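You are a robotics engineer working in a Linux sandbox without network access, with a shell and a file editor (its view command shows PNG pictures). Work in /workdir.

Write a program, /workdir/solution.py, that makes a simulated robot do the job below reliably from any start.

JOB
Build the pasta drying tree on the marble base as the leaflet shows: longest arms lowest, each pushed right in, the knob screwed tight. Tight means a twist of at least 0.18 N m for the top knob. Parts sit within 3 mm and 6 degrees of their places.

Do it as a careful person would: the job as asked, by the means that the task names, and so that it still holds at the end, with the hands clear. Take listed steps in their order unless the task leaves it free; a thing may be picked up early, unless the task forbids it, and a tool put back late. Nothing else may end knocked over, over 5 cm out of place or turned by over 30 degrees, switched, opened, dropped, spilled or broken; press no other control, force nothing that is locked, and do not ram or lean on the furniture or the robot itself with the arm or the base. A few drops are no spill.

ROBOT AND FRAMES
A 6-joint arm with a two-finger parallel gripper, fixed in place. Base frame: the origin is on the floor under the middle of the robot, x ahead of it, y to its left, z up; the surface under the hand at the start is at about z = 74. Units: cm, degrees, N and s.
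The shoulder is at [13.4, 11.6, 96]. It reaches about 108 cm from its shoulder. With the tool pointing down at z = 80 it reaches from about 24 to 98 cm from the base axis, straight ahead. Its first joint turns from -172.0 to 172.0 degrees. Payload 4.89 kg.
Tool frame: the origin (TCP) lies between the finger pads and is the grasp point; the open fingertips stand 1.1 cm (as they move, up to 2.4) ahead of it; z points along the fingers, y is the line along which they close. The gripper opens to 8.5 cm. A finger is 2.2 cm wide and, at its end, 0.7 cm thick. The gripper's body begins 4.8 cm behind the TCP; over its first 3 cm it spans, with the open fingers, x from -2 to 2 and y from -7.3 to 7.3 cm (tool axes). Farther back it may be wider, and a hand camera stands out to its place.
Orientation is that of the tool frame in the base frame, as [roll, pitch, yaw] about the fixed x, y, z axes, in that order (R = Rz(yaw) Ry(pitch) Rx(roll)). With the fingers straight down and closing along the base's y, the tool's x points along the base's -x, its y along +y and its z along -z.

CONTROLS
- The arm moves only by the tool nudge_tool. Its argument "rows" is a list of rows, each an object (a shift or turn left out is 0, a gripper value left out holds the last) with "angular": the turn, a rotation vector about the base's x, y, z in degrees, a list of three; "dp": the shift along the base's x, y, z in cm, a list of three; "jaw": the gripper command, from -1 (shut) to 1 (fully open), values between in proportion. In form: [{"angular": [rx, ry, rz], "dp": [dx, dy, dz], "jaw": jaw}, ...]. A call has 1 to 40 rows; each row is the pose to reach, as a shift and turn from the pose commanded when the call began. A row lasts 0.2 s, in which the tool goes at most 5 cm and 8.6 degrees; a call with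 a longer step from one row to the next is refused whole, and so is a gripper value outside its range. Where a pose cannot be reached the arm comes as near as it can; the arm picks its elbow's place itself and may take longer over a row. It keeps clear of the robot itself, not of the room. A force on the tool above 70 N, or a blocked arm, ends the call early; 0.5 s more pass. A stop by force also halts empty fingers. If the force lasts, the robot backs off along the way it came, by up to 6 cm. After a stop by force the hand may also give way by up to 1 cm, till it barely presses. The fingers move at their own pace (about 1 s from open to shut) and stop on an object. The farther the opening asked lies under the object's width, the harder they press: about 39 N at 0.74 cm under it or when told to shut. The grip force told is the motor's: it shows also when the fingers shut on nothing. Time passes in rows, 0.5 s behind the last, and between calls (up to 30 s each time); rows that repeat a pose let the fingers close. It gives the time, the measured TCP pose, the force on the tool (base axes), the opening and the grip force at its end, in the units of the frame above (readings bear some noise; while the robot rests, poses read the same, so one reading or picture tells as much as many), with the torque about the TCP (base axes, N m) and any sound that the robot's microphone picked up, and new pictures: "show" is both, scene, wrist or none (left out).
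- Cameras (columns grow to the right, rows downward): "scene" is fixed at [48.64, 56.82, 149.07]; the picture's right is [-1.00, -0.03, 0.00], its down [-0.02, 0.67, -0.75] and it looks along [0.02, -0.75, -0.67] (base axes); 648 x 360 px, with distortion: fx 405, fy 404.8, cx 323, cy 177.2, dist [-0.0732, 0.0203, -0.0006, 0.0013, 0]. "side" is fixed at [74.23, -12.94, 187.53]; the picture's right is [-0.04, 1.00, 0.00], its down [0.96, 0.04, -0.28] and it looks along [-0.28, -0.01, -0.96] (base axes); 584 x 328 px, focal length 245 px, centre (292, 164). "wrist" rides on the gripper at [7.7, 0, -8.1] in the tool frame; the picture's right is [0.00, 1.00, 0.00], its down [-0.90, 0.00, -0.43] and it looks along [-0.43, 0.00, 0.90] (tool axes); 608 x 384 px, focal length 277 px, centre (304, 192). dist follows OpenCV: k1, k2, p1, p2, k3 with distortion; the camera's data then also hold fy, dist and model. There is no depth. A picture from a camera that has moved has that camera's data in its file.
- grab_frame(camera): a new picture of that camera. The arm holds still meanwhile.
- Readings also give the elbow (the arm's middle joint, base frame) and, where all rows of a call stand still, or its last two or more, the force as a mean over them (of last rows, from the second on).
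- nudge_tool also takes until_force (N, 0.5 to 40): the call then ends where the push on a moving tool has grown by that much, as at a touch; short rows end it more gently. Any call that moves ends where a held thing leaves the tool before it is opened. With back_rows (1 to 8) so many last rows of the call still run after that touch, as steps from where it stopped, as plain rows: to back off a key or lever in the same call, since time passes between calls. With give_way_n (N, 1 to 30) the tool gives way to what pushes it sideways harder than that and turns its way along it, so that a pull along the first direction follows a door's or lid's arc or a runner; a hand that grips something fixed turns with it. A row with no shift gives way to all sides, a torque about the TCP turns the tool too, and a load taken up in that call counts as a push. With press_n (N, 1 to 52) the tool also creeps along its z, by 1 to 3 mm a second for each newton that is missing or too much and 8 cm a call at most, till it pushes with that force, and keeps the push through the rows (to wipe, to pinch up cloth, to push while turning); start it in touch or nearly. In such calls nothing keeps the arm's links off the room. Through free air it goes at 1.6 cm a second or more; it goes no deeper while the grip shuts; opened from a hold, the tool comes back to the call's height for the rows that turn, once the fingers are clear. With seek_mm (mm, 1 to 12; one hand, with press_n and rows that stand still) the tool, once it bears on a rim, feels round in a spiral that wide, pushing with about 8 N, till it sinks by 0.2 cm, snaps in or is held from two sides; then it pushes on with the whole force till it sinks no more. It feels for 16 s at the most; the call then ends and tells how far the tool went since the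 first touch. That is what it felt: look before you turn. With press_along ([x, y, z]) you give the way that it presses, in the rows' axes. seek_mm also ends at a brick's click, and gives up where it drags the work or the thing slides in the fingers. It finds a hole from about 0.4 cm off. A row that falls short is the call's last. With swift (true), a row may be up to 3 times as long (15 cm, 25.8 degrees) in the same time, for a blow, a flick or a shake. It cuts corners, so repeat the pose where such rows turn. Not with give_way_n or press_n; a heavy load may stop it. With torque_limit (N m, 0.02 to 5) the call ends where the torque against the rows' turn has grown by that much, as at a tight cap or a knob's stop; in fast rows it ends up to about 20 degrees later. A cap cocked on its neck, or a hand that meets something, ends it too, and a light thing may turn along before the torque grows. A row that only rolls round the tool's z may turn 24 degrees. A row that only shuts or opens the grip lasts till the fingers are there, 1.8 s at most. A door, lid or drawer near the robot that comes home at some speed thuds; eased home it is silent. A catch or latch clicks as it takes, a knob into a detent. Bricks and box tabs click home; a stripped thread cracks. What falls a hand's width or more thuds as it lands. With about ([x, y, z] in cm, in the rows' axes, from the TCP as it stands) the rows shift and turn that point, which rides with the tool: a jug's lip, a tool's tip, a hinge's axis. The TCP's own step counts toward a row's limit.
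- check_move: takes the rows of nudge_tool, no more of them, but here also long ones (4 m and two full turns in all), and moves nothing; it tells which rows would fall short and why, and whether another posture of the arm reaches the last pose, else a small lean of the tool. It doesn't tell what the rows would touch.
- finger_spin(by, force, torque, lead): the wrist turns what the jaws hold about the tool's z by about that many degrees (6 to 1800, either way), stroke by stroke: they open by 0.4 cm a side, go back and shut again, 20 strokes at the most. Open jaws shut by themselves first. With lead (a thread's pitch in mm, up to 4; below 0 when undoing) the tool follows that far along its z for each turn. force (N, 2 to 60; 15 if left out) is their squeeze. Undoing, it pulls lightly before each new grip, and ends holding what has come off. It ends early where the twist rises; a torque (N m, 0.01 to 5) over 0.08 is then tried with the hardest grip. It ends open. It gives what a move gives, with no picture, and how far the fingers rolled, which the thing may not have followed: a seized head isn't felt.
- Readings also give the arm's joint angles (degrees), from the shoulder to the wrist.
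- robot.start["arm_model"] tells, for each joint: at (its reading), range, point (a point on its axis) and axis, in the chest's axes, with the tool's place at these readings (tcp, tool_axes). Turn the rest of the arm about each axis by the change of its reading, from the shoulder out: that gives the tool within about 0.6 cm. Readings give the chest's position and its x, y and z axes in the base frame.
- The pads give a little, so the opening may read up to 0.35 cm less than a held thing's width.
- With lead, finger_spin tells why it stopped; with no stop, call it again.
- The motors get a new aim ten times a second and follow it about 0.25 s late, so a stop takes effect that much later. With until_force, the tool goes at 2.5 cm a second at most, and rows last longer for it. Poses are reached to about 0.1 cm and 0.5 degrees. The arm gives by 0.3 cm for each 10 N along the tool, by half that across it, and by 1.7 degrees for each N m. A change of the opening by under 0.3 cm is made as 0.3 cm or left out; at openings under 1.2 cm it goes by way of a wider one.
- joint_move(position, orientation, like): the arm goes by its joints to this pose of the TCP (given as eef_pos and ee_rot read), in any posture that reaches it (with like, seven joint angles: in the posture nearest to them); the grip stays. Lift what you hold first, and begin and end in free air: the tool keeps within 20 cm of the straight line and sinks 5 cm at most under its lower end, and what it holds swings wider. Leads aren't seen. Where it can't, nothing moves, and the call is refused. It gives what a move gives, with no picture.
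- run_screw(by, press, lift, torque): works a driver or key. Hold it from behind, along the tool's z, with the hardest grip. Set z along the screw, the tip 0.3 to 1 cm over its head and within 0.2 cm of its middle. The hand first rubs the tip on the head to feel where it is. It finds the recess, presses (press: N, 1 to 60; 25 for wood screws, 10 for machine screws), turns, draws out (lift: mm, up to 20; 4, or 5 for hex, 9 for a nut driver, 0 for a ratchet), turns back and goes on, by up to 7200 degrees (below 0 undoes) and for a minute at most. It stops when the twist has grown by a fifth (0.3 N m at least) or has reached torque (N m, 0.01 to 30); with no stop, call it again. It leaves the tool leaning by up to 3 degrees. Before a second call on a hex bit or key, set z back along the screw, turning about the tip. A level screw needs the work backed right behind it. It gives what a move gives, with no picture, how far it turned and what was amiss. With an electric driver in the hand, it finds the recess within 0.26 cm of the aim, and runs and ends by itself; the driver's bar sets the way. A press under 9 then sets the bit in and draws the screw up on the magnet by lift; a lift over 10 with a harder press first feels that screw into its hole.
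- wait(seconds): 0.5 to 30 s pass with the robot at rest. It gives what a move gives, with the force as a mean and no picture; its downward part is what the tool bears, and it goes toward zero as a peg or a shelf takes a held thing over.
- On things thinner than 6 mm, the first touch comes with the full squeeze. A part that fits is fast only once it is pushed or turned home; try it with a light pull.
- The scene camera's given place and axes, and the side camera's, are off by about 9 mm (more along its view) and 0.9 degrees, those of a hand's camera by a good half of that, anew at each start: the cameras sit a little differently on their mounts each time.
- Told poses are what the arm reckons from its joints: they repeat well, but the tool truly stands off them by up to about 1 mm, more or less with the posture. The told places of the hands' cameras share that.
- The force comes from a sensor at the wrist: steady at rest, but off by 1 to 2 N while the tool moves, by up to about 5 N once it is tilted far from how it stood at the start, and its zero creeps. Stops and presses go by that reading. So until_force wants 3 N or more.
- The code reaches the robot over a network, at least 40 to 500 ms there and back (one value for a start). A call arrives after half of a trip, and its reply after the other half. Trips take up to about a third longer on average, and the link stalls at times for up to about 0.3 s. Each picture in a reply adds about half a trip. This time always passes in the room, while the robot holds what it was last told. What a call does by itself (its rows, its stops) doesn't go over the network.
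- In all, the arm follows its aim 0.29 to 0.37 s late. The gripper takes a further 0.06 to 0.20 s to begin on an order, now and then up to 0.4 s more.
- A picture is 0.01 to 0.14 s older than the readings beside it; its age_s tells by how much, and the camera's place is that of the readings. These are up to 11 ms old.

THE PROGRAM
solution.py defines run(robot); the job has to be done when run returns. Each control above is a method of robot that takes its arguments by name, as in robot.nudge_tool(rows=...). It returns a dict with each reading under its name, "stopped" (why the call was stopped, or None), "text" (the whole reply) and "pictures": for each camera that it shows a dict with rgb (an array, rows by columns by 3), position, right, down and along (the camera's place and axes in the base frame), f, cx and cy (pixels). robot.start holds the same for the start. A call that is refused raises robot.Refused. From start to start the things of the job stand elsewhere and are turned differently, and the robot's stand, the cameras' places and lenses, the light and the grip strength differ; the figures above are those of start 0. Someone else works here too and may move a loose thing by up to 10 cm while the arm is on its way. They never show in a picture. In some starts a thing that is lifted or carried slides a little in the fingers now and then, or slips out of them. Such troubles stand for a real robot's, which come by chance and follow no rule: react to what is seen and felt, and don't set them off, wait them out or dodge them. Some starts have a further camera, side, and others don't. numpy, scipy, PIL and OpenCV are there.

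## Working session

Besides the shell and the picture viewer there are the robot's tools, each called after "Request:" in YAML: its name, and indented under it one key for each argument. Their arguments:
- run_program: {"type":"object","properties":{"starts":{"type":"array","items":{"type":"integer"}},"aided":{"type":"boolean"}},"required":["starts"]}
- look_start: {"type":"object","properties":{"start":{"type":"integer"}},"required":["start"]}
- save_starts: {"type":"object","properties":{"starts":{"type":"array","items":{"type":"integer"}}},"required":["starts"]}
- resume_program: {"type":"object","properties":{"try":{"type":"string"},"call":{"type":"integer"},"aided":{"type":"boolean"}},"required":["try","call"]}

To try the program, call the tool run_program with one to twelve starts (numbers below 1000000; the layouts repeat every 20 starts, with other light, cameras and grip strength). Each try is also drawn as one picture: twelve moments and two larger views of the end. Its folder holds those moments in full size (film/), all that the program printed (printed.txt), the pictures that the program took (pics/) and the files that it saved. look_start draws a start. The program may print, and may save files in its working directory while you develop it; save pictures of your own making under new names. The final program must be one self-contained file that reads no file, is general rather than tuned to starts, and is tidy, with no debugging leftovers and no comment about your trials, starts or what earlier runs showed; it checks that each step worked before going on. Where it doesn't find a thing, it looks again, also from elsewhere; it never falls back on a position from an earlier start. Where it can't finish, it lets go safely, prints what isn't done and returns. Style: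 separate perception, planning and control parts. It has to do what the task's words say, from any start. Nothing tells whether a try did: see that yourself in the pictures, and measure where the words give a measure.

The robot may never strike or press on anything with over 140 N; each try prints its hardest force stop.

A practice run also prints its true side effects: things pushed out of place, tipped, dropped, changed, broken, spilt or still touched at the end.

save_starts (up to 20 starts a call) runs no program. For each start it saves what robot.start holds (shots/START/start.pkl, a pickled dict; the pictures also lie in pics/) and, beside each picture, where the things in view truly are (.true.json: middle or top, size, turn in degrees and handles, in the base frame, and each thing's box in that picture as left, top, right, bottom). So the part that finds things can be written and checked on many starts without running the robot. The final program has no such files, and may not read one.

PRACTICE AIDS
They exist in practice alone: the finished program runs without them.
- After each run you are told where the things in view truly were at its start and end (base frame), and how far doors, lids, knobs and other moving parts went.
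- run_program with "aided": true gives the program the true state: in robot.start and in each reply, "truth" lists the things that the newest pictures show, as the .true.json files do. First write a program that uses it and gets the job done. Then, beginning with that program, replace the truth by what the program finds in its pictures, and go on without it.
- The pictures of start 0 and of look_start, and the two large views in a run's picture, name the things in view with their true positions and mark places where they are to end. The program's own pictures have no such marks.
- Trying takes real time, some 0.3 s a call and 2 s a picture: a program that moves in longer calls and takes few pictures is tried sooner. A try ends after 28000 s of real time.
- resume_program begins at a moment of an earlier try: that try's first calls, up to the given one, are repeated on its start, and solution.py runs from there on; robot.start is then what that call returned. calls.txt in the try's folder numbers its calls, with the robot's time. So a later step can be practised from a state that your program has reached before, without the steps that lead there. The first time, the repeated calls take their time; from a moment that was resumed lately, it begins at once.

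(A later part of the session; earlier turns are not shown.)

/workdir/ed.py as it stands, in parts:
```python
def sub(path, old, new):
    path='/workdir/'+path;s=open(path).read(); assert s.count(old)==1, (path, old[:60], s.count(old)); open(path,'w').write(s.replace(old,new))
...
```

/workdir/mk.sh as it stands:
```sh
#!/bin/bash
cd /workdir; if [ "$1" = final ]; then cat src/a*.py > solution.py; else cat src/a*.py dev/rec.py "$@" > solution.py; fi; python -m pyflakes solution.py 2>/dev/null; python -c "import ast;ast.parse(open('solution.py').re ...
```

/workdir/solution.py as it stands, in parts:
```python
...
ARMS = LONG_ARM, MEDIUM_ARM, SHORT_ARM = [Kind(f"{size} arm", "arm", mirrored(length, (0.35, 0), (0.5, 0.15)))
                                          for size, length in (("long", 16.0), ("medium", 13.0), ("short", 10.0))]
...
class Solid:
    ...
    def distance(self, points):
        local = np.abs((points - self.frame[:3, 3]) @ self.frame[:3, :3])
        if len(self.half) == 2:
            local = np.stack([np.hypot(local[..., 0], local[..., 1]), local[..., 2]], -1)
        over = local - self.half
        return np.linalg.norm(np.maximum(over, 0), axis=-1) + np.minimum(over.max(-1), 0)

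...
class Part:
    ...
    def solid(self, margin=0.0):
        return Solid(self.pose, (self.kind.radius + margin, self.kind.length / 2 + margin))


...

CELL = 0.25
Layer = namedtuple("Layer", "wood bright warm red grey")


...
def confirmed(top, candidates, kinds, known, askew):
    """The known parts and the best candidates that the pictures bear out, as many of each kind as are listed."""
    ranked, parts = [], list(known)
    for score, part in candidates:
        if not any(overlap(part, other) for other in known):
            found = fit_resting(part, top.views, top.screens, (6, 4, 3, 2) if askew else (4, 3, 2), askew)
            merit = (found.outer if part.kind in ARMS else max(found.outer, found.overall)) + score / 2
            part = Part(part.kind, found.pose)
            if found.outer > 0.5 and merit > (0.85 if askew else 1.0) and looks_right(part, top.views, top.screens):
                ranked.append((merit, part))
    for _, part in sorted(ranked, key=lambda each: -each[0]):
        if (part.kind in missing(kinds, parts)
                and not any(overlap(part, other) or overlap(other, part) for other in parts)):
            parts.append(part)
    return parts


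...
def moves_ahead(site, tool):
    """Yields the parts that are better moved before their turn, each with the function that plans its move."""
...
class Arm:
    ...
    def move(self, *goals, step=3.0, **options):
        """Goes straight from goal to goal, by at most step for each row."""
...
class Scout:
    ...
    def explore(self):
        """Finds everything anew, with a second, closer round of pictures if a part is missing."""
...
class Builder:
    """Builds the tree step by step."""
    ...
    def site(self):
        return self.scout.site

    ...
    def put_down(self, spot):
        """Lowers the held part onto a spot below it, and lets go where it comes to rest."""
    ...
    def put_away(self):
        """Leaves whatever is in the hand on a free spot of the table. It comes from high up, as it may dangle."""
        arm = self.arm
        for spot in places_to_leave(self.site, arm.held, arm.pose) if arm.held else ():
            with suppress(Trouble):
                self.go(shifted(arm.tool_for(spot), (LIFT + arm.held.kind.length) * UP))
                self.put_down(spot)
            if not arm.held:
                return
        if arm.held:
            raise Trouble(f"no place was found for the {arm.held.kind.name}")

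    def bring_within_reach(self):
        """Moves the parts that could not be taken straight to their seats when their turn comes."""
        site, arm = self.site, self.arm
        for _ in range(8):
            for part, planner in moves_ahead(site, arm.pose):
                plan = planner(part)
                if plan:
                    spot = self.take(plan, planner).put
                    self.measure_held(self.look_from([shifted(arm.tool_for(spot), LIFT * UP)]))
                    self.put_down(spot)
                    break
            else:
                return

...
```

```bash
cd /workdir && cat src/a3b_grasp.py
```

```text
# ---- Where things are, and where they belong ----

class Site:
    """The table and what is on it. Parts that are built in keep their poses in the rod's frame."""

    def __init__(self, table, leaflet, rod):
        self.table, self.leaflet, self.rod = table, leaflet, rod
        self.loose, self.racks, self.built = [], [], []

    @property
    def marble(self):
        return Part(MARBLE, self.rod @ pose(-ROD_SHOULDER * UP))

    def in_room(self, part):
        return Part(part.kind, self.rod @ part.pose)

    def tree(self, without=None):
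        """The marble, the rod and the built parts, but for one, as solids."""
        top = STUD.length
        rod = Solid(self.rod @ pose((top - ROD_SHOULDER) / 2 * UP), (0.71 * ROD_WIDTH, (top + ROD_SHOULDER) / 2))
        return [self.marble.solid(), rod] + [self.in_room(part).solid() for part in self.built if part is not without]

    def solids(self, without=None):
        """All that the arm has to keep clear of, but for one part and the rack that it lies in."""
        deep, wide, _ = self.table.half
        top = self.table.frame @ pose(self.table.half[2] * UP)
        room = [Solid(top @ pose(-10 * UP), (300, 300, 10)), Solid(top @ pose((deep + 104, 0, 0)), (100, 300, 28))]
        room += [Solid(top @ pose((0, side * (wide + 106), 0)), (300, 100, 16)) for side in (1, -1)]
        raised = without and without.centre[2] > TABLE + without.kind.radius + 0.2
        racks = [rack for rack in self.racks if not raised or rack.distance(without.centre) > 1.0]
        loose = [part.solid() for part in self.loose if part is not without]
        return room + leaflet_solids(self.leaflet, 0.7) + racks + loose + self.tree(without)

    def screens(self):
        """What may hide a loose part."""
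        return leaflet_solids(self.leaflet, 0.3) + [Solid(each.frame, np.add(each.half, 0.3)) for each in self.tree()]

    def to_do(self):
        """The kinds of the parts that are not built in yet, in the leaflet's order."""
        kinds = list(LEAFLET_STEPS)
        for part in self.built:
            kinds.remove(part.kind)
        return kinds

    def built_in(self, family):
        return [part for part in self.built if part.kind.family == family]

    def hub_for(self, kind):
        """The hub that takes the arms of this kind."""
        return self.built_in("hub")[ARMS.index(kind)]

    def seats(self, kind):
        """The poses in the rod's frame at which the next part of this kind may go."""
        if kind not in ARMS:
            stacked = sum(part.kind.length for part in self.built if part.kind not in ARMS)
            return [pose((MARBLE.length / 2 + stacked + kind.length / 2 - ROD_SHOULDER) * UP)]
        hub = self.hub_for(kind)
        reach = hub.kind.radius - SOCKET_DEPTH + kind.length / 2
        seats = [hub.pose @ lying(reach * heading(yaw), yaw + 180) for yaw in hub.kind.sockets]
        return [seat for seat in seats if all(np.linalg.norm(part.centre - seat[:3, 3]) > 3 for part in self.built)]


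# ---- Grasps ----

HOVER, LIFT, STAND_OFF = 7.0, 6.0, 1.5
REGRIP_GAP = 3.6  # the opening with which the fingers pass an arm that is built in


def jaw_gap(kind):
    """The opening with which the fingers pass a part."""
    return 2.3 if kind in ARMS else 2 * kind.radius + 2.0


def pinch(kind, tilt, lowest):
    """The tool's pose with its pads on the z axis, tilted this far from straight down, and reaching this low."""
    tip, (cos, sin, _) = fingertip(2 * kind.radius), heading(tilt)
    return pose(((1 - tip) * sin, 0, lowest + tip * cos + 1.1 * abs(sin)), leaning(0, tilt))


def grip_at(kind, tilt, shallow=False):
    """The tool's pose in the frame of a part that it holds. A shallow grip keeps it off what the part lies on."""
    slant = abs(heading(tilt)[1])
    if kind in ARMS:
        return inverse(lying(0, 0)) @ pinch(kind, tilt, -0.33 if shallow else -0.65 - 0.4 * slant)
    lowest = {LONG_SLEEVE: -1.0, KNOB: -0.8 - 0.6 * slant}.get(kind, 0.35 - kind.length / 2)
    return backed(pinch(kind, tilt, lowest), 0.4 * shallow)


def tilts(kind, staging):
    """The tilts with which a part may be held, with their costs."""
    if staging:
        return {tilt: abs(tilt - 30) / 30 for tilt in range(-44, 61, 4)}
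    if kind in ARMS:
        return {45: 0.0, 33: 0.4, 55: 0.8, 22: 1.2, 11: 2.4, 0: 3.6}
    return {0: 0.0} if kind is KNOB else {60: 0.0, 53: 0.4, 45: 1.2, 30: 2.4, 15: 3.0, 0: 3.0}


def spins(step):
    return [upright(0, yaw) for yaw in range(0, 360, step)]


def like_poses(kind, frame, step):
    """The poses, step degrees apart, that are as good as this one for a part of this kind."""
    ends = [frame] if kind is KNOB else [frame, frame @ pose(0, turn(180, 0, 0))]
    return [end @ each for end in ends for each in spins(step)]


def carrying(held):
    """The hand and the part in it as balls in the tool frame."""
    kind = held.kind
    levels = np.linspace(-0.5, 0.5, int(kind.length / kind.radius) + 1) * max(kind.length - kind.radius, 0)
    centres = place(held.pose, levels[:, None] * UP)
    return np.r_[hand_balls(2 * kind.radius), np.c_[centres, np.full(len(centres), 1.1 * kind.radius)]]


# ---- Paths of the tool ----

def pick_path(tool):
    """The tool's poses from where it looks at a part to where it has lifted it."""
    return [backed(tool, HOVER), backed(tool, HOVER / 2), backed(tool, 1.5), tool, shifted(tool, 2 * UP),
            shifted(tool, LIFT * UP)]


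def rod_lookouts(rod, tool):
    """Two poses beside the rod from which the camera sees its top past the part; tool is the pose at the seat."""
    yaw = azimuth(tool[:3, 0] + tool[:3, 2])
    rise = max(rod[2, 3] - 1.0 - tool[2, 3], 1.5)
    return [shifted(tool, rise * UP - 6.0 * heading(yaw) + side * heading(yaw + 90)) for side in (4.0, -4.0)]


def climb(beside, above):
    """The corner of the way from a pose beside the rod to one above it."""
    return shifted(above, 0.6 * (beside - above)[:3, 3] * (1, 1, 0))


def entry(kind, rod, seat, gap):
    """The part's pose when it lacks this gap to the mouth of its socket, or to the top of the stud."""
    if kind in ARMS:
        return backed(seat, SOCKET_DEPTH + gap)
    return shifted(seat, (rod[2, 3] + STUD.length + gap + kind.length / 2 - seat[2, 3]) * UP)


def put_path(kind, rod, seat, grip):
    """The tool's poses from where it measures to where it has left the part."""
    first, last = entry(kind, rod, seat, STAND_OFF) @ grip, seat @ grip
    lookouts = [] if kind in ARMS else rod_lookouts(rod, last)
    corner = [climb(lookouts[-1], first)] if lookouts else []
    halfway = shifted(last, (first - last)[:3, 3] / 2)
    return lookouts + corner + [first, halfway, last, backed(last, 3), backed(last, HOVER)]


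def socket_lookouts(site, seat, held):
    """Two tool poses near a socket: one at which the held arm's tip stands out, and one that shows the socket."""
    half, axis, aside = held.kind.length / 2, seat[:3, 2], np.cross(UP, seat[:3, 2])
    moves = box_corners((1.5, 3, 5, 7, 9), (0, 2.5, -2.5, 4, -4, 6, -6), (0, 2, 5), (0, 12, 24))
    frames = np.array([pose(seat[:3, 3] - (SOCKET_DEPTH + gap) * axis + side * aside + rise * UP,
                            turn(*-tilt * aside) @ seat[:3, :3]) for gap, side, rise, tilt in moves])
    tools, detours = frames @ inverse(held.pose), np.linalg.norm(moves * (1, 1, 1, 0.25), axis=1)
    cameras = tools @ CAMERA_MOUNT
    tips, tails, eyes = frames[:, :3] @ (0, 0, half, 1), frames[:, :3] @ (0, 0, -half, 1), cameras[:, :3, 3]

    sight = tips + np.linspace(0, 45, 90)[:, None, None] * unit(tips - eyes)
    wood = site.tree()[1:] + site.racks + [part.solid() for part in site.loose] + leaflet_solids(site.leaflet, 0)
    to_wood, to_marble, to_table = (np.min([solid.distance(sight).min(0) for solid in solids], 0)
                                    for solids in (wood, site.tree()[:1], [site.table]))
    tip_costs = 30 * ramp(to_wood, 1.6, 0.3) + 10 * ramp(to_marble, 2.0, 0.3) + 15 * (to_table > 0)

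    mouth = place(seat, (half - SOCKET_DEPTH) * UP)
    x, y, z = np.einsum("nij,pni->jpn", cameras[:, :3, :3], np.array([[mouth], [mouth + 3.5 * axis]]) - eyes)
    off_centre = np.maximum(np.abs(x) / 1.0, np.abs(y) / 0.62) / np.maximum(z, 0.1)
    sight = mouth + np.linspace(0, 1, 30)[:, None] * (eyes - mouth)[:, None]
    socket_costs = (30 * ramp(off_centre.max(0), 0.8, 1.1) + 20 * ramp(unit(mouth - eyes) @ axis, 0.45, 0.15)
                    + 20 * ramp(segment_distance(sight, tails, tips).min(1), 1.1, 0.5))
    balls, solids = carrying(held), site.solids()
    found = [cheapest(tools, costs + detours, balls, solids, 1.0) for costs in (tip_costs, socket_costs)]
    return [tools[0] if each is None else each for each in found]


def path_costs(paths, balls, solids):
    """What speaks against each path of tool poses, infinite where it can't be taken; and its first posture."""
    paths = np.array(paths)
    joints = joints_for(paths.reshape(-1, 4, 4)).reshape(*paths.shape[:2], 6)
    room = joint_room(joints).min(1)
    able = (room > 0) & (np.abs(np.diff(joints, axis=1)).max((1, 2)) < 60) & (paths[:, 0, 2, 2] < -0.3)
    costs = np.full(len(paths), np.inf)
    if able.any():
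        least = gaps(joints[able].reshape(-1, 6), balls, solids).reshape(-1, able.sum(), paths.shape[1]).min(2)
        cramped = 3 * (ramp(least, 2.0, 0.0) ** 2).sum(0) + 3 * ramp(room[able], 14, 0) ** 2
        costs[able] = np.where(least.min(0) > 0.1, cramped, np.inf)
    return costs, joints[:, 0]


def passable(path, kind, solids):
    """Whether a planned path can still be taken, now that it has been corrected by what was measured."""
    joints = joints_for(path)
    return joint_room(joints).min() > -3 and clearance(joints, hand_balls(jaw_gap(kind)), solids).min() > -0.3


# ---- Choosing how to bring a part to its place ----

@dataclass
class Plan:
    part: Part
    pick: np.ndarray  # the one of the part's like poses that the grip refers to
    grip: np.ndarray
    put: np.ndarray
    cost: float


def ways_in(site, kind, grip):
    """The poses at which a part that is held this way may be built in, with their costs and first postures."""
    rolls = np.arange(-60, 61, 15)
    turns = [upright(0, roll) for roll in rolls] if kind in ARMS else spins(90 if kind.sockets else 10)
    seats = [site.rod @ seat @ each for seat in site.seats(kind) for each in turns]
    paths = [put_path(kind, site.rod, seat, grip) for seat in seats]
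    costs, joints = path_costs(paths, hand_balls(jaw_gap(kind)), site.solids())
    if kind in ARMS:
        costs += np.resize(np.abs(rolls) / 25, len(seats))
    return seats, costs, joints


def ways_to(site, part, frames, grip):
    """Those frames in which a resting part can be taken or left with this grip, with costs and first postures."""
    frames = [frame for frame in frames if abs((frame @ grip)[2, 1]) < 0.1 and (frame @ grip)[2, 2] < -0.3]
    paths = np.reshape([pick_path(frame @ grip) for frame in frames], (-1, 6, 4, 4))
    return frames, *path_costs(paths, hand_balls(jaw_gap(part.kind)), site.solids(part))


def plan_part(site, parts, tool, spot=None):
    """The best way to bring one of these like parts to its seat, or to this spot on the table; None if there's none."""
    kind, staging, now, best = parts[0].kind, spot is not None, joints_for([tool])[0], None
    step = 3 if staging else 90 if kind.sockets else 10
    for (tilt, cost), yaw in product(tilts(kind, staging).items(), range(0, 90, 10) if step == 90 else [0]):
        known = {}
        for part in parts:
            shallow = part.has_fallen or staging and kind.family != "sleeve"
            grip = upright(0, yaw) @ grip_at(kind, tilt, shallow)
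            picks, costs, joints = ways_to(site, part, like_poses(kind, part.pose, step), grip)
            if not np.isfinite(costs).any():
                continue
            if shallow not in known:
                known[shallow] = (ways_to(site, part, like_poses(kind, spot, step), grip) if staging
                                  else ways_in(site, kind, grip))
            puts, put_costs, put_joints = known[shallow]
            total = ((cost + costs + effort(now, joints) / 250)[:, None] + put_costs
                     + effort(joints[:, None], put_joints) / 250)
            total -= 2 * (len(parts) > 1) * ramp(np.hypot(*(part.centre - site.rod[:3, 3])[:2]), 32, 18)
            if np.isfinite(total).any() and np.nanmin(total) < (best.cost if best else np.inf):
                pick, put = np.unravel_index(np.nanargmin(total), total.shape)
                best = Plan(part, picks[pick], grip, puts[put], total[pick, put])
    return best


def plan_regrip(site, part):
    """The grip with which an arm that is built in can be pushed on; None if it is out of reach."""
    kind, seat = part.kind, site.rod @ part.pose
    choices = list(product(tilts(kind, False).items(), range(-60, 61, 15)))
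    grips = [upright(0, roll) @ grip_at(kind, tilt) for (tilt, _), roll in choices]
    paths = [put_path(kind, site.rod, seat, grip) for grip in grips]
    costs = path_costs(paths, hand_balls(REGRIP_GAP), site.solids(part))[0]
    costs += [cost + abs(roll) / 25 for (_, cost), roll in choices]
    return grips[costs.argmin()] if np.isfinite(costs).any() else None


AWKWARD = 10.0  # the cost from which a part is better put down somewhere else first


def next_choice(site, kind):
    """The loose parts of a kind to choose from: any arm, else the farthest, as the growing tree gets in the way."""
    parts = [part for part in site.loose if part.kind is kind]
    return parts if kind in ARMS else sorted(parts, key=lambda part: np.linalg.norm(part.centre - SHOULDER))[-1:]


def rehearse(site, tool):
    """Goes through the steps that are left. Yields each part that is hard to reach, and the site as it is by then."""
    later = Site(site.table, site.leaflet, site.rod)
    later.loose, later.racks, later.built = list(site.loose), site.racks, list(site.built)
    for kind in site.to_do():
        parts = next_choice(later, kind)
        plan = parts and plan_part(later, parts, tool)
        if parts and (not plan or plan.cost > AWKWARD):
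            yield plan.part if plan else parts[0], later
        if parts:
            later.loose.remove(plan.part if plan else parts[0])
        later.built.append(Part(kind, inverse(later.rod) @ plan.put if plan else later.seats(kind)[0]))


def free_spots(site, part):
    """A few poses at which the part may rest on the table, the handiest first."""
    kind, (deep, wide, half) = part.kind, site.table.half
    lies = kind in ARMS
    grid = box_corners(np.arange(-deep, deep, 2), np.arange(-wide, wide, 2), [half], range(0, 180, 30) if lies else [0])
    spots, yaws = place(site.table.frame, grid[:, :3]), grid[:, 3]
    axes = spots + lies * kind.length * np.linspace(-0.5, 0.5, 7)[:, None, None] * heading(yaws)
    room = np.min([solid.distance(axes + UP).min(0) for solid in site.solids(part)[1:] + site.racks], 0) - kind.radius
    to_edge = ((deep, wide) - np.abs(place(inverse(site.table.frame), axes)[..., :2])).min((0, 2))
    costs = (np.abs(np.hypot(*(spots - SHOULDER)[:, :2].T) - 62) / 10 + np.linalg.norm(spots - part.centre, axis=1) / 60
             + 4 * ramp(np.hypot(*(spots - site.rod[:3, 3])[:, :2].T), 30, 15) + 4 * ramp(room, 9, 3)
             + 2 * ramp(to_edge, 10, 5) + lies * np.abs(wrap(yaws - azimuth((spots - SHOULDER).T) - 40, 180)) / 60)
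    costs[(room < 3) | (to_edge < 5)] = np.inf
    for _ in range(12):
        best = costs.argmin()
        if np.isfinite(costs[best]):
            yield (lying(spots[best] + kind.radius * UP, yaws[best]) if lies
                   else upright(spots[best] + kind.length / 2 * UP))
        costs[np.linalg.norm(spots - spots[best], axis=1) < 6] = np.inf


def plan_staging(site, part, later, tool):
    """A way to put a part on a free spot of the table where it is easier to reach later; None if there's none."""
    def later_cost(resting):
        plan = plan_part(later, [resting], tool)
        return plan.cost if plan else np.inf

    limit = later_cost(part) - 1.5
    spots = [(later_cost(Part(part.kind, spot)) + 0.2 * rank, spot) for rank, spot in enumerate(free_spots(site, part))]
    plans = (plan_part(site, [part], tool, spot) for cost, spot in sorted(spots, key=lambda each: each[0])
             if cost < limit)
    return next(filter(None, plans), None)


def plan_rescue(site, part):
    """A way to take a part with any grip that there is room for, and to leave it as it is on a free spot."""
    kind, axis = part.kind, part.pose[:3, 2]
    alongs = np.linspace(-1, 1, 7) * (kind.length / 2 - 1.2) if kind.slender else [0]
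    by_its_ends = kind in (SHORT_SLEEVE, KNOB)
    choices = [(upright(part.centre + along * axis, yaw) @ pinch(kind, tilt, -0.33 if kind in ARMS else -0.7),
                abs(tilt - 20) / 30 + abs(along) / 5 + 2 * skew * np.sqrt(1 - skew ** 2) + skew)
               for yaw, tilt, along in product(range(0, 360, 5), range(-40, 71, 10), alongs)
               for skew in [abs(heading(yaw + 90) @ axis)] if skew < 0.35 or skew > 0.9 and by_its_ends]
    tools, costs = zip(*choices)
    costs = path_costs([pick_path(tool) for tool in tools], hand_balls(jaw_gap(kind)), site.solids(part))[0] + costs
    if not np.isfinite(costs).any():
        return None
    grip = inverse(part.pose) @ tools[costs.argmin()]
    height = TABLE + 0.2 + kind.radius * np.hypot(*axis[:2]) + kind.length / 2 * abs(axis[2])
    for spot in free_spots(site, part):
        frames = [pose((*spot[:2, 3], height)) @ each @ pose(0, part.pose[:3, :3]) for each in spins(10)]
        frames, put_costs, _ = ways_to(site, part, frames, grip)
        if np.isfinite(put_costs).any():
            return Plan(part, part.pose, grip, frames[put_costs.argmin()], costs.min())
    return None


def moves_ahead(site, tool):
    """Yields the parts that are better moved before their turn, each with the function that plans its move."""
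    for part, later in rehearse(site, tool):
        yield part, partial(plan_staging, site, later=later, tool=tool)
        if not plan_part(later, [part], tool):
            for each in sorted(site.loose, key=lambda each: np.linalg.norm(each.centre - part.centre)):
                if each is part or each.has_fallen and each.solid().distance(part.centre) < 6:
                    yield each, partial(plan_rescue, site)


def places_to_leave(site, held, tool):
    """Poses at which the held part can be left on the table; for an arm, with room for the fingertips below it."""
    part = Part(held.kind, tool @ held.pose)
    for spot in free_spots(site, part):
        frames = like_poses(part.kind, shifted(spot, 0.6 * (part.kind in ARMS) * UP), 3)
        frames, costs, _ = ways_to(site, part, frames, inverse(held.pose))
        if np.isfinite(costs).any():
            yield frames[costs.argmin()]
```

```bash
cd /workdir && cat t47.py t35.py reg.sh ed.py; ls runs | tail -14; ls dev
```

```text
import pickle,glob,numpy as np
np.set_printoptions(precision=2,suppress=True,linewidth=150)
for name,m in [(b,lambda e,b=b:min(e[5][:2])+e[4]/2+b*{'l':16,'m':13,'s':10}[e[0][0]]) for b in (0,.01,.02,.03,.04)]:
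    G=[]
    for f in sorted(glob.glob('runs/*/cands.pkl')):
        C=[e for e in pickle.load(open(f,'rb')) if 'arm' in e[0] and np.isfinite(e[5][:2]).all()]
        for t in C:
            if t[1]:
                here=[e for e in C if np.linalg.norm(np.cross(e[3][:3,3]-t[3][:3,3],t[3][:3,2]))<1 and np.linalg.norm(e[3][:3,3]-t[3][:3,3])<6]
                G.append(max(m(e) for e in here if e[1])-max([m(e) for e in here if not e[1]] or [0]))
    print(name,np.sort(G)[:14])
# margins of the finder on first surveys
from t13 import *
import env
GT=pickle.load(open('gt.pkl','rb')) if os.path.exists('gt.pkl') else {}
def first(r):
    c,V,s,area,found=next(surveys(r));return V,s,area,found
if sys.argv[1]=='gt':
    for r in sorted(os.listdir('runs')):
        if r[:3] in('023','024','026','025','027'):
            N=notes(r);f=max((x[3] for x in N if x[1]=='find_parts'),key=len);s=int(r.split('start')[1])%20
            if len(f)==19 and s not in GT: GT[s]=[(p[1],p[2]) for p in f]
    pickle.dump(GT,open('gt.pkl','wb'));print(sorted(GT));sys.exit()
for r in sys.argv[1:]:
    V,s,area,_=first(r);s.table=find_table(TopView(V[:8],next(x[3]['area'] for x in notes(r) if x[1]=='>explore'),(60,85)),s.rod);area=shifted(s.table.frame,2*UP);gt=[Part(K[n],p) for n,p in GT[int(r.split('start')[1])%20]]
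    t=time.time();top=TopView(V,area,np.add(s.table.half[:2],4),s.screens());allowed=top.within(Solid(area,s.table.half),-1.0)
    rows=[];seen=[];_f=fit_resting;_c=confirmed
    def confirmed(top,candidates,kinds,known,askew):
        for rank,(score,part) in enumerate(candidates):
            f=_f(part,top.views,top.screens,(4,3,2));m=(f.outer if part.kind in ARMS else max(f.outer,f.overall))+score/2
            q=Part(part.kind,f.pose);rows.append((q,score,f.support,feats(q.kind,q.pose,V,top.screens) if q.kind in ARMS else np.zeros(4)));seen.append((m,score,f.outer,q,f.outer>.5 and looks_right(q,top.views,top.screens)))
        parts=[]
        for m,_,_,q,ok in sorted(seen,key=lambda e:-e[0]):
            if ok and m>1 and q.kind in missing(kinds,parts) and not any(overlap(q,o) or overlap(o,q) for o in parts): parts.append(q)
        return parts
    env.confirmed=confirmed;found=find_parts(top,LEAFLET_STEPS,allowed,[])
    same=lambda a,b:a.kind is b.kind and np.linalg.norm(a.centre-b.centre)<.6
    pickle.dump([(q.kind.name,any(same(q,g) for g in gt),any(overlap(q,g) or overlap(g,q) for g in gt),q.pose,sc,su,ft) for q,sc,su,ft in rows],open(f'runs/{r}/cands.pkl','wb'))
    best=[max([e for e in seen if same(e[3],g)],key=lambda e:e[0]*e[4],default=(0,0,0,g,False)) for g in gt]
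    wa=min([e for e in best if e[3].kind in ARMS],key=lambda e:e[0]*e[4]);wo=min([e for e in best if e[3].kind not in ARMS],key=lambda e:e[0]*e[4])
    fa=max([e for e in seen if e[4] and not any(same(e[3],g) for g in gt)],key=lambda e:e[0],default=None)
    free=max([e for e in seen if e[4] and not any(overlap(e[3],g) or overlap(g,e[3]) for g in gt)],key=lambda e:e[0],default=None)
    d=lambda e:'-' if e is None else f"{e[3].kind.name[:7]} m{e[0]:.2f} s{e[1]:.2f} o{e[2]:.2f}"
    print(r[-3:],sum(any(same(p,g) for g in gt) for p in found),len(found),'|',d(wa),'|',d(wo),'| F',d(fa),'| free',d(free),flush=True)
R=$(ls runs | grep -E "${1:-^02[3-6]}"); export OMP_NUM_THREADS=1 OPENBLAS_NUM_THREADS=1; (python ${2:-t35.py} $(echo "$R" | sed -n '1~2p') > /tmp/a1 &  python ${2:-t35.py} $(echo "$R" | sed -n '2~2p') > /tmp/a2; wait); sort /tmp/a1 /tmp/a2
def sub(path, old, new):
    path='/workdir/'+path;s=open(path).read(); assert s.count(old)==1, (path, old[:60], s.count(old)); open(path,'w').write(s.replace(old,new))
def between(path, a, b, new):
    path='/workdir/'+path;s=open(path).read(); i=s.index(a); j=s.index(b,i) if b else len(s); open(path,'w').write(s[:i]+new+s[j:])
B,T,S,F,R,C,P,G,A,J=('src/'+n+'.py' for n in 'a0_base a1_things a2_see a2b_fit a2bb_rod a2c_find a3_plan a3b_grasp a4_control a5_job'.split())
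026_start329
026_start334
032_start325
032_start409
032_start412
032_start415
032_start423
032_start424
032_start429
032_start459
032_start473
032_start480
032_start493
032_start498
blob.py
d1.py
d2.py
drop.py
e1.py
e10.py
e11.py
e12.py
e13.py
e2.py
e3.py
e4.py
e5.py
e6.py
e7.py
e8.py
e9.py
lib0.py
rec.py
x.py
```

```bash
cd /workdir && python - <<'E'
from ed import *
sub(C,"""                ranked.append((merit, part))
""","""                ranked.append((merit + LENGTH_BONUS * (part.kind in ARMS) * (part.kind.length - SHORT_ARM.length), part))
""")
sub(C,"""CELL = 0.25
""","""CELL = 0.25
LENGTH_BONUS = 0.02  # for each cm of an arm, since a shorter arm's flanks fit a longer one too
""")
sub(C,"""                ranked.append((merit + LENGTH_BONUS * (part.kind in ARMS) * (part.kind.length - SHORT_ARM.length), part))
""","""                longer = part.kind.length - SHORT_ARM.length if part.kind in ARMS else 0.0
                ranked.append((merit + LENGTH_BONUS * longer, part))
""")
sub(G,'''def moves_ahead(site, tool):
    """Yields the parts that are better moved before their turn, each with the function that plans its move."""
''','''def moves_ahead(site, tool, moved):
    """Yields the parts that are better moved before their turn, each with the function that plans its move.

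    One that has just been moved goes on only to a spot that is known to be better."""
''')
sub(G,"""                if each is part or each.has_fallen and each.solid().distance(part.centre) < 6:
""","""                if each not in moved and (each is part or each.has_fallen and each.solid().distance(part.centre) < 6):
""")
sub(J,"""        site, arm = self.site, self.arm
        for _ in range(8):
            for part, planner in moves_ahead(site, arm.pose):
""","""        site, arm, moved = self.site, self.arm, []
        for _ in range(8):
            for part, planner in moves_ahead(site, arm.pose, moved):
""")
sub(J,"""                    self.put_down(spot)
                    break
""","""                    self.put_down(spot)
                    moved.append(site.loose[-1])
                    break
""")
E
cat dev/rec.py; cat > dev/s1.py <<'E'


def experiment(robot):
    b = Builder(robot)
    b.scout.explore()
    print(len(b.site.loose), b.scout.rounds)
E
./mk.sh dev/s1.py; awk 'length>120' solution.py | head
```

```text
# ---------------- development harness ----------------
import pickle, time, sys, traceback
np.set_printoptions(precision=3, suppress=True, linewidth=170)
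_REC = None
def _plain(x):
    if isinstance(x, Kind): return x.name
    if isinstance(x, Part): return ('Part', x.kind.name, x.pose.copy())
    if isinstance(x, Solid): return ('Solid', x.frame, tuple(x.half))
    if isinstance(x, Fit): return ('Fit', x.pose, x.support)
    if isinstance(x, Plan): return ('Plan', _plain(x.part), x.pick, x.grip, x.put, x.cost)
    if isinstance(x, View): return ('View', x.call)
    if isinstance(x, Site): return dict(table=_plain(x.table), leaflet=x.leaflet, rod=x.rod, loose=_plain(x.loose), racks=_plain(x.racks), built=_plain(x.built))
    if isinstance(x, (list, tuple)): return [_plain(y) for y in x]
    if isinstance(x, dict): return {k: _plain(y) for k, y in x.items()}
    return x if isinstance(x, (np.ndarray, float, int, str, bool, np.generic, type(None))) else None
class Rec:
    def __init__(s, robot):
        s.r = robot; s.start = robot.start; s.Refused = robot.Refused; s.log = [('start', {}, robot.start)]; s.notes = []; s.depth = 0
    def __getattr__(s, name):
        f = getattr(s.r, name)
        def call(**kw):
            try: r = f(**kw)
            except Exception as e:
                s.log.append((name, kw, {'refused': str(e)})); raise
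            s.log.append((name, kw, r)); return r
        return call
    def save(s): pickle.dump(s.log, open('log.pkl', 'wb')); pickle.dump(s.notes, open('notes.pkl', 'wb'))
def _trace(name):
    f = globals()[name]
    def g(*a, **k):
        args = _plain(a), _plain(k); _REC.depth += 1
        try: r = f(*a, **k)
        finally: _REC.depth -= 1
        if not _REC.depth: _REC.notes.append((len(_REC.log) - 1, name, args, _plain(r)))
        return r
    globals()[name] = g
def _method(cls, name):
    f = getattr(cls, name)
    def g(self, *a, **k):
        sc = getattr(self, 'scout', self); arm = self.arm
        _REC.notes.append((len(_REC.log) - 1, '>' + name, _plain(a), dict(site=_plain(sc.site), held=_plain(arm.held), pose=arm.pose, jaw=arm.jaw, area=sc.area, cam=(arm.hand_camera.error, arm.hand_camera.cast), origin=getattr(self, 'origin', None))))
        try:
            r = f(self, *a, **k); _REC.notes.append((len(_REC.log) - 1, '<' + name, _plain(a), _plain(r))); return r
        except Trouble as e:
            if not hasattr(e, 'noted'): e.noted = 1; _REC.notes.append((len(_REC.log) - 1, '!' + name, str(e), None))
            raise
    setattr(cls, name, g)
_K = {k.name: k for k in LEAFLET_STEPS}
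def _site(d):
    s=Site(Solid(*d['table'][1:]),d['leaflet'],d['rod']);s.loose=[Part(_K[p[1]],p[2]) for p in d['loose']];s.built=[Part(_K[p[1]],p[2]) for p in d['built']];s.racks=[Solid(*r[1:]) for r in d['racks']];return s
def _restore(robot, blob):
    import base64
    d = pickle.loads(base64.b64decode(blob)); robot.start = dict(robot.start, pictures={'scene': dict(position=[0, 0, 150], along=[.6, 0, -.8])})
    b = Builder(robot); b.scout.site = _site(d['site']); b.scout.area = d['area']; b.arm.pose = d['pose']; b.arm.jaw = d['jaw']; b.origin = d.get('origin')
    b.arm.held = d['held'] and Part(_K[d['held'][1]], d['held'][2]); b.arm.hand_camera.error, b.arm.hand_camera.cast = d['cam']
    return b
_init = View.__init__
def _view(s, *a): _init(s, *a); s.call = len(_REC.log) - 1
View.__init__ = _view
for _n in ('fit', 'fit_held', 'fit_rod', 'fit_resting', 'find_parts', 'find_fallen', 'plan_part', 'plan_staging', 'plan_rescue', 'calibrate', 'find_marble', 'find_leaflet', 'fit_in_socket', 'fit_hub', 'fit_on_rod', 'marble_has_stayed'): _trace(_n)
for _n in ('explore', 'take_stock', 'take', 'put_down', 'thread', 'push_in', 'set_knob', 'tighten', 'step', 'inspect', 'push_home', 'bring_within_reach', 'find_hole', 'put_away', 'push_on', 'seen_lack', 'slide_down', 'measure_socket'):
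    for _c in (Builder, Scout):
        if hasattr(_c, _n): _method(_c, _n)
_run = run
def run(robot):
    global _REC
    _REC = robot = Rec(robot)
    try: (globals().get('experiment') or _run)(robot)
    except Exception: print(traceback.format_exc()[-900:])
    finally: robot.save()
    if isinstance(x, Site): return dict(table=_plain(x.table), leaflet=x.leaflet, rod=x.rod, loose=_plain(x.loose), racks=_plain(x.racks), built=_plain(x.built))
        s.r = robot; s.start = robot.start; s.Refused = robot.Refused; s.log = [('start', {}, robot.start)]; s.notes = []; s.depth = 0
        _REC.notes.append((len(_REC.log) - 1, '>' + name, _plain(a), dict(site=_plain(sc.site), held=_plain(arm.held), pose=arm.pose, jaw=arm.jaw, area=sc.area, cam=(arm.hand_camera.error, arm.hand_camera.cast), origin=getattr(self, 'origin', None))))
    s=Site(Solid(*d['table'][1:]),d['leaflet'],d['rod']);s.loose=[Part(_K[p[1]],p[2]) for p in d['loose']];s.built=[Part(_K[p[1]],p[2]) for p in d['built']];s.racks=[Solid(*r[1:]) for r in d['racks']];return s
    d = pickle.loads(base64.b64decode(blob)); robot.start = dict(robot.start, pictures={'scene': dict(position=[0, 0, 150], along=[.6, 0, -.8])})
    b = Builder(robot); b.scout.site = _site(d['site']); b.scout.area = d['area']; b.arm.pose = d['pose']; b.arm.jaw = d['jaw']; b.origin = d.get('origin')
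    b.arm.held = d['held'] and Part(_K[d['held'][1]], d['held'][2]); b.arm.hand_camera.error, b.arm.hand_camera.cast = d['cam']
for _n in ('fit', 'fit_held', 'fit_rod', 'fit_resting', 'find_parts', 'find_fallen', 'plan_part', 'plan_staging', 'plan_rescue', 'calibrate', 'find_marble', 'find_leaflet', 'fit_in_socket', 'fit_hub', 'fit_on_rod', 'marble_has_stayed'): _trace(_n)
for _n in ('explore', 'take_stock', 'take', 'put_down', 'thread', 'push_in', 'set_knob', 'tighten', 'step', 'inspect', 'push_home', 'bring_within_reach', 'find_hole', 'put_away', 'push_on', 'seen_lack', 'slide_down', 'measure_socket'):
```

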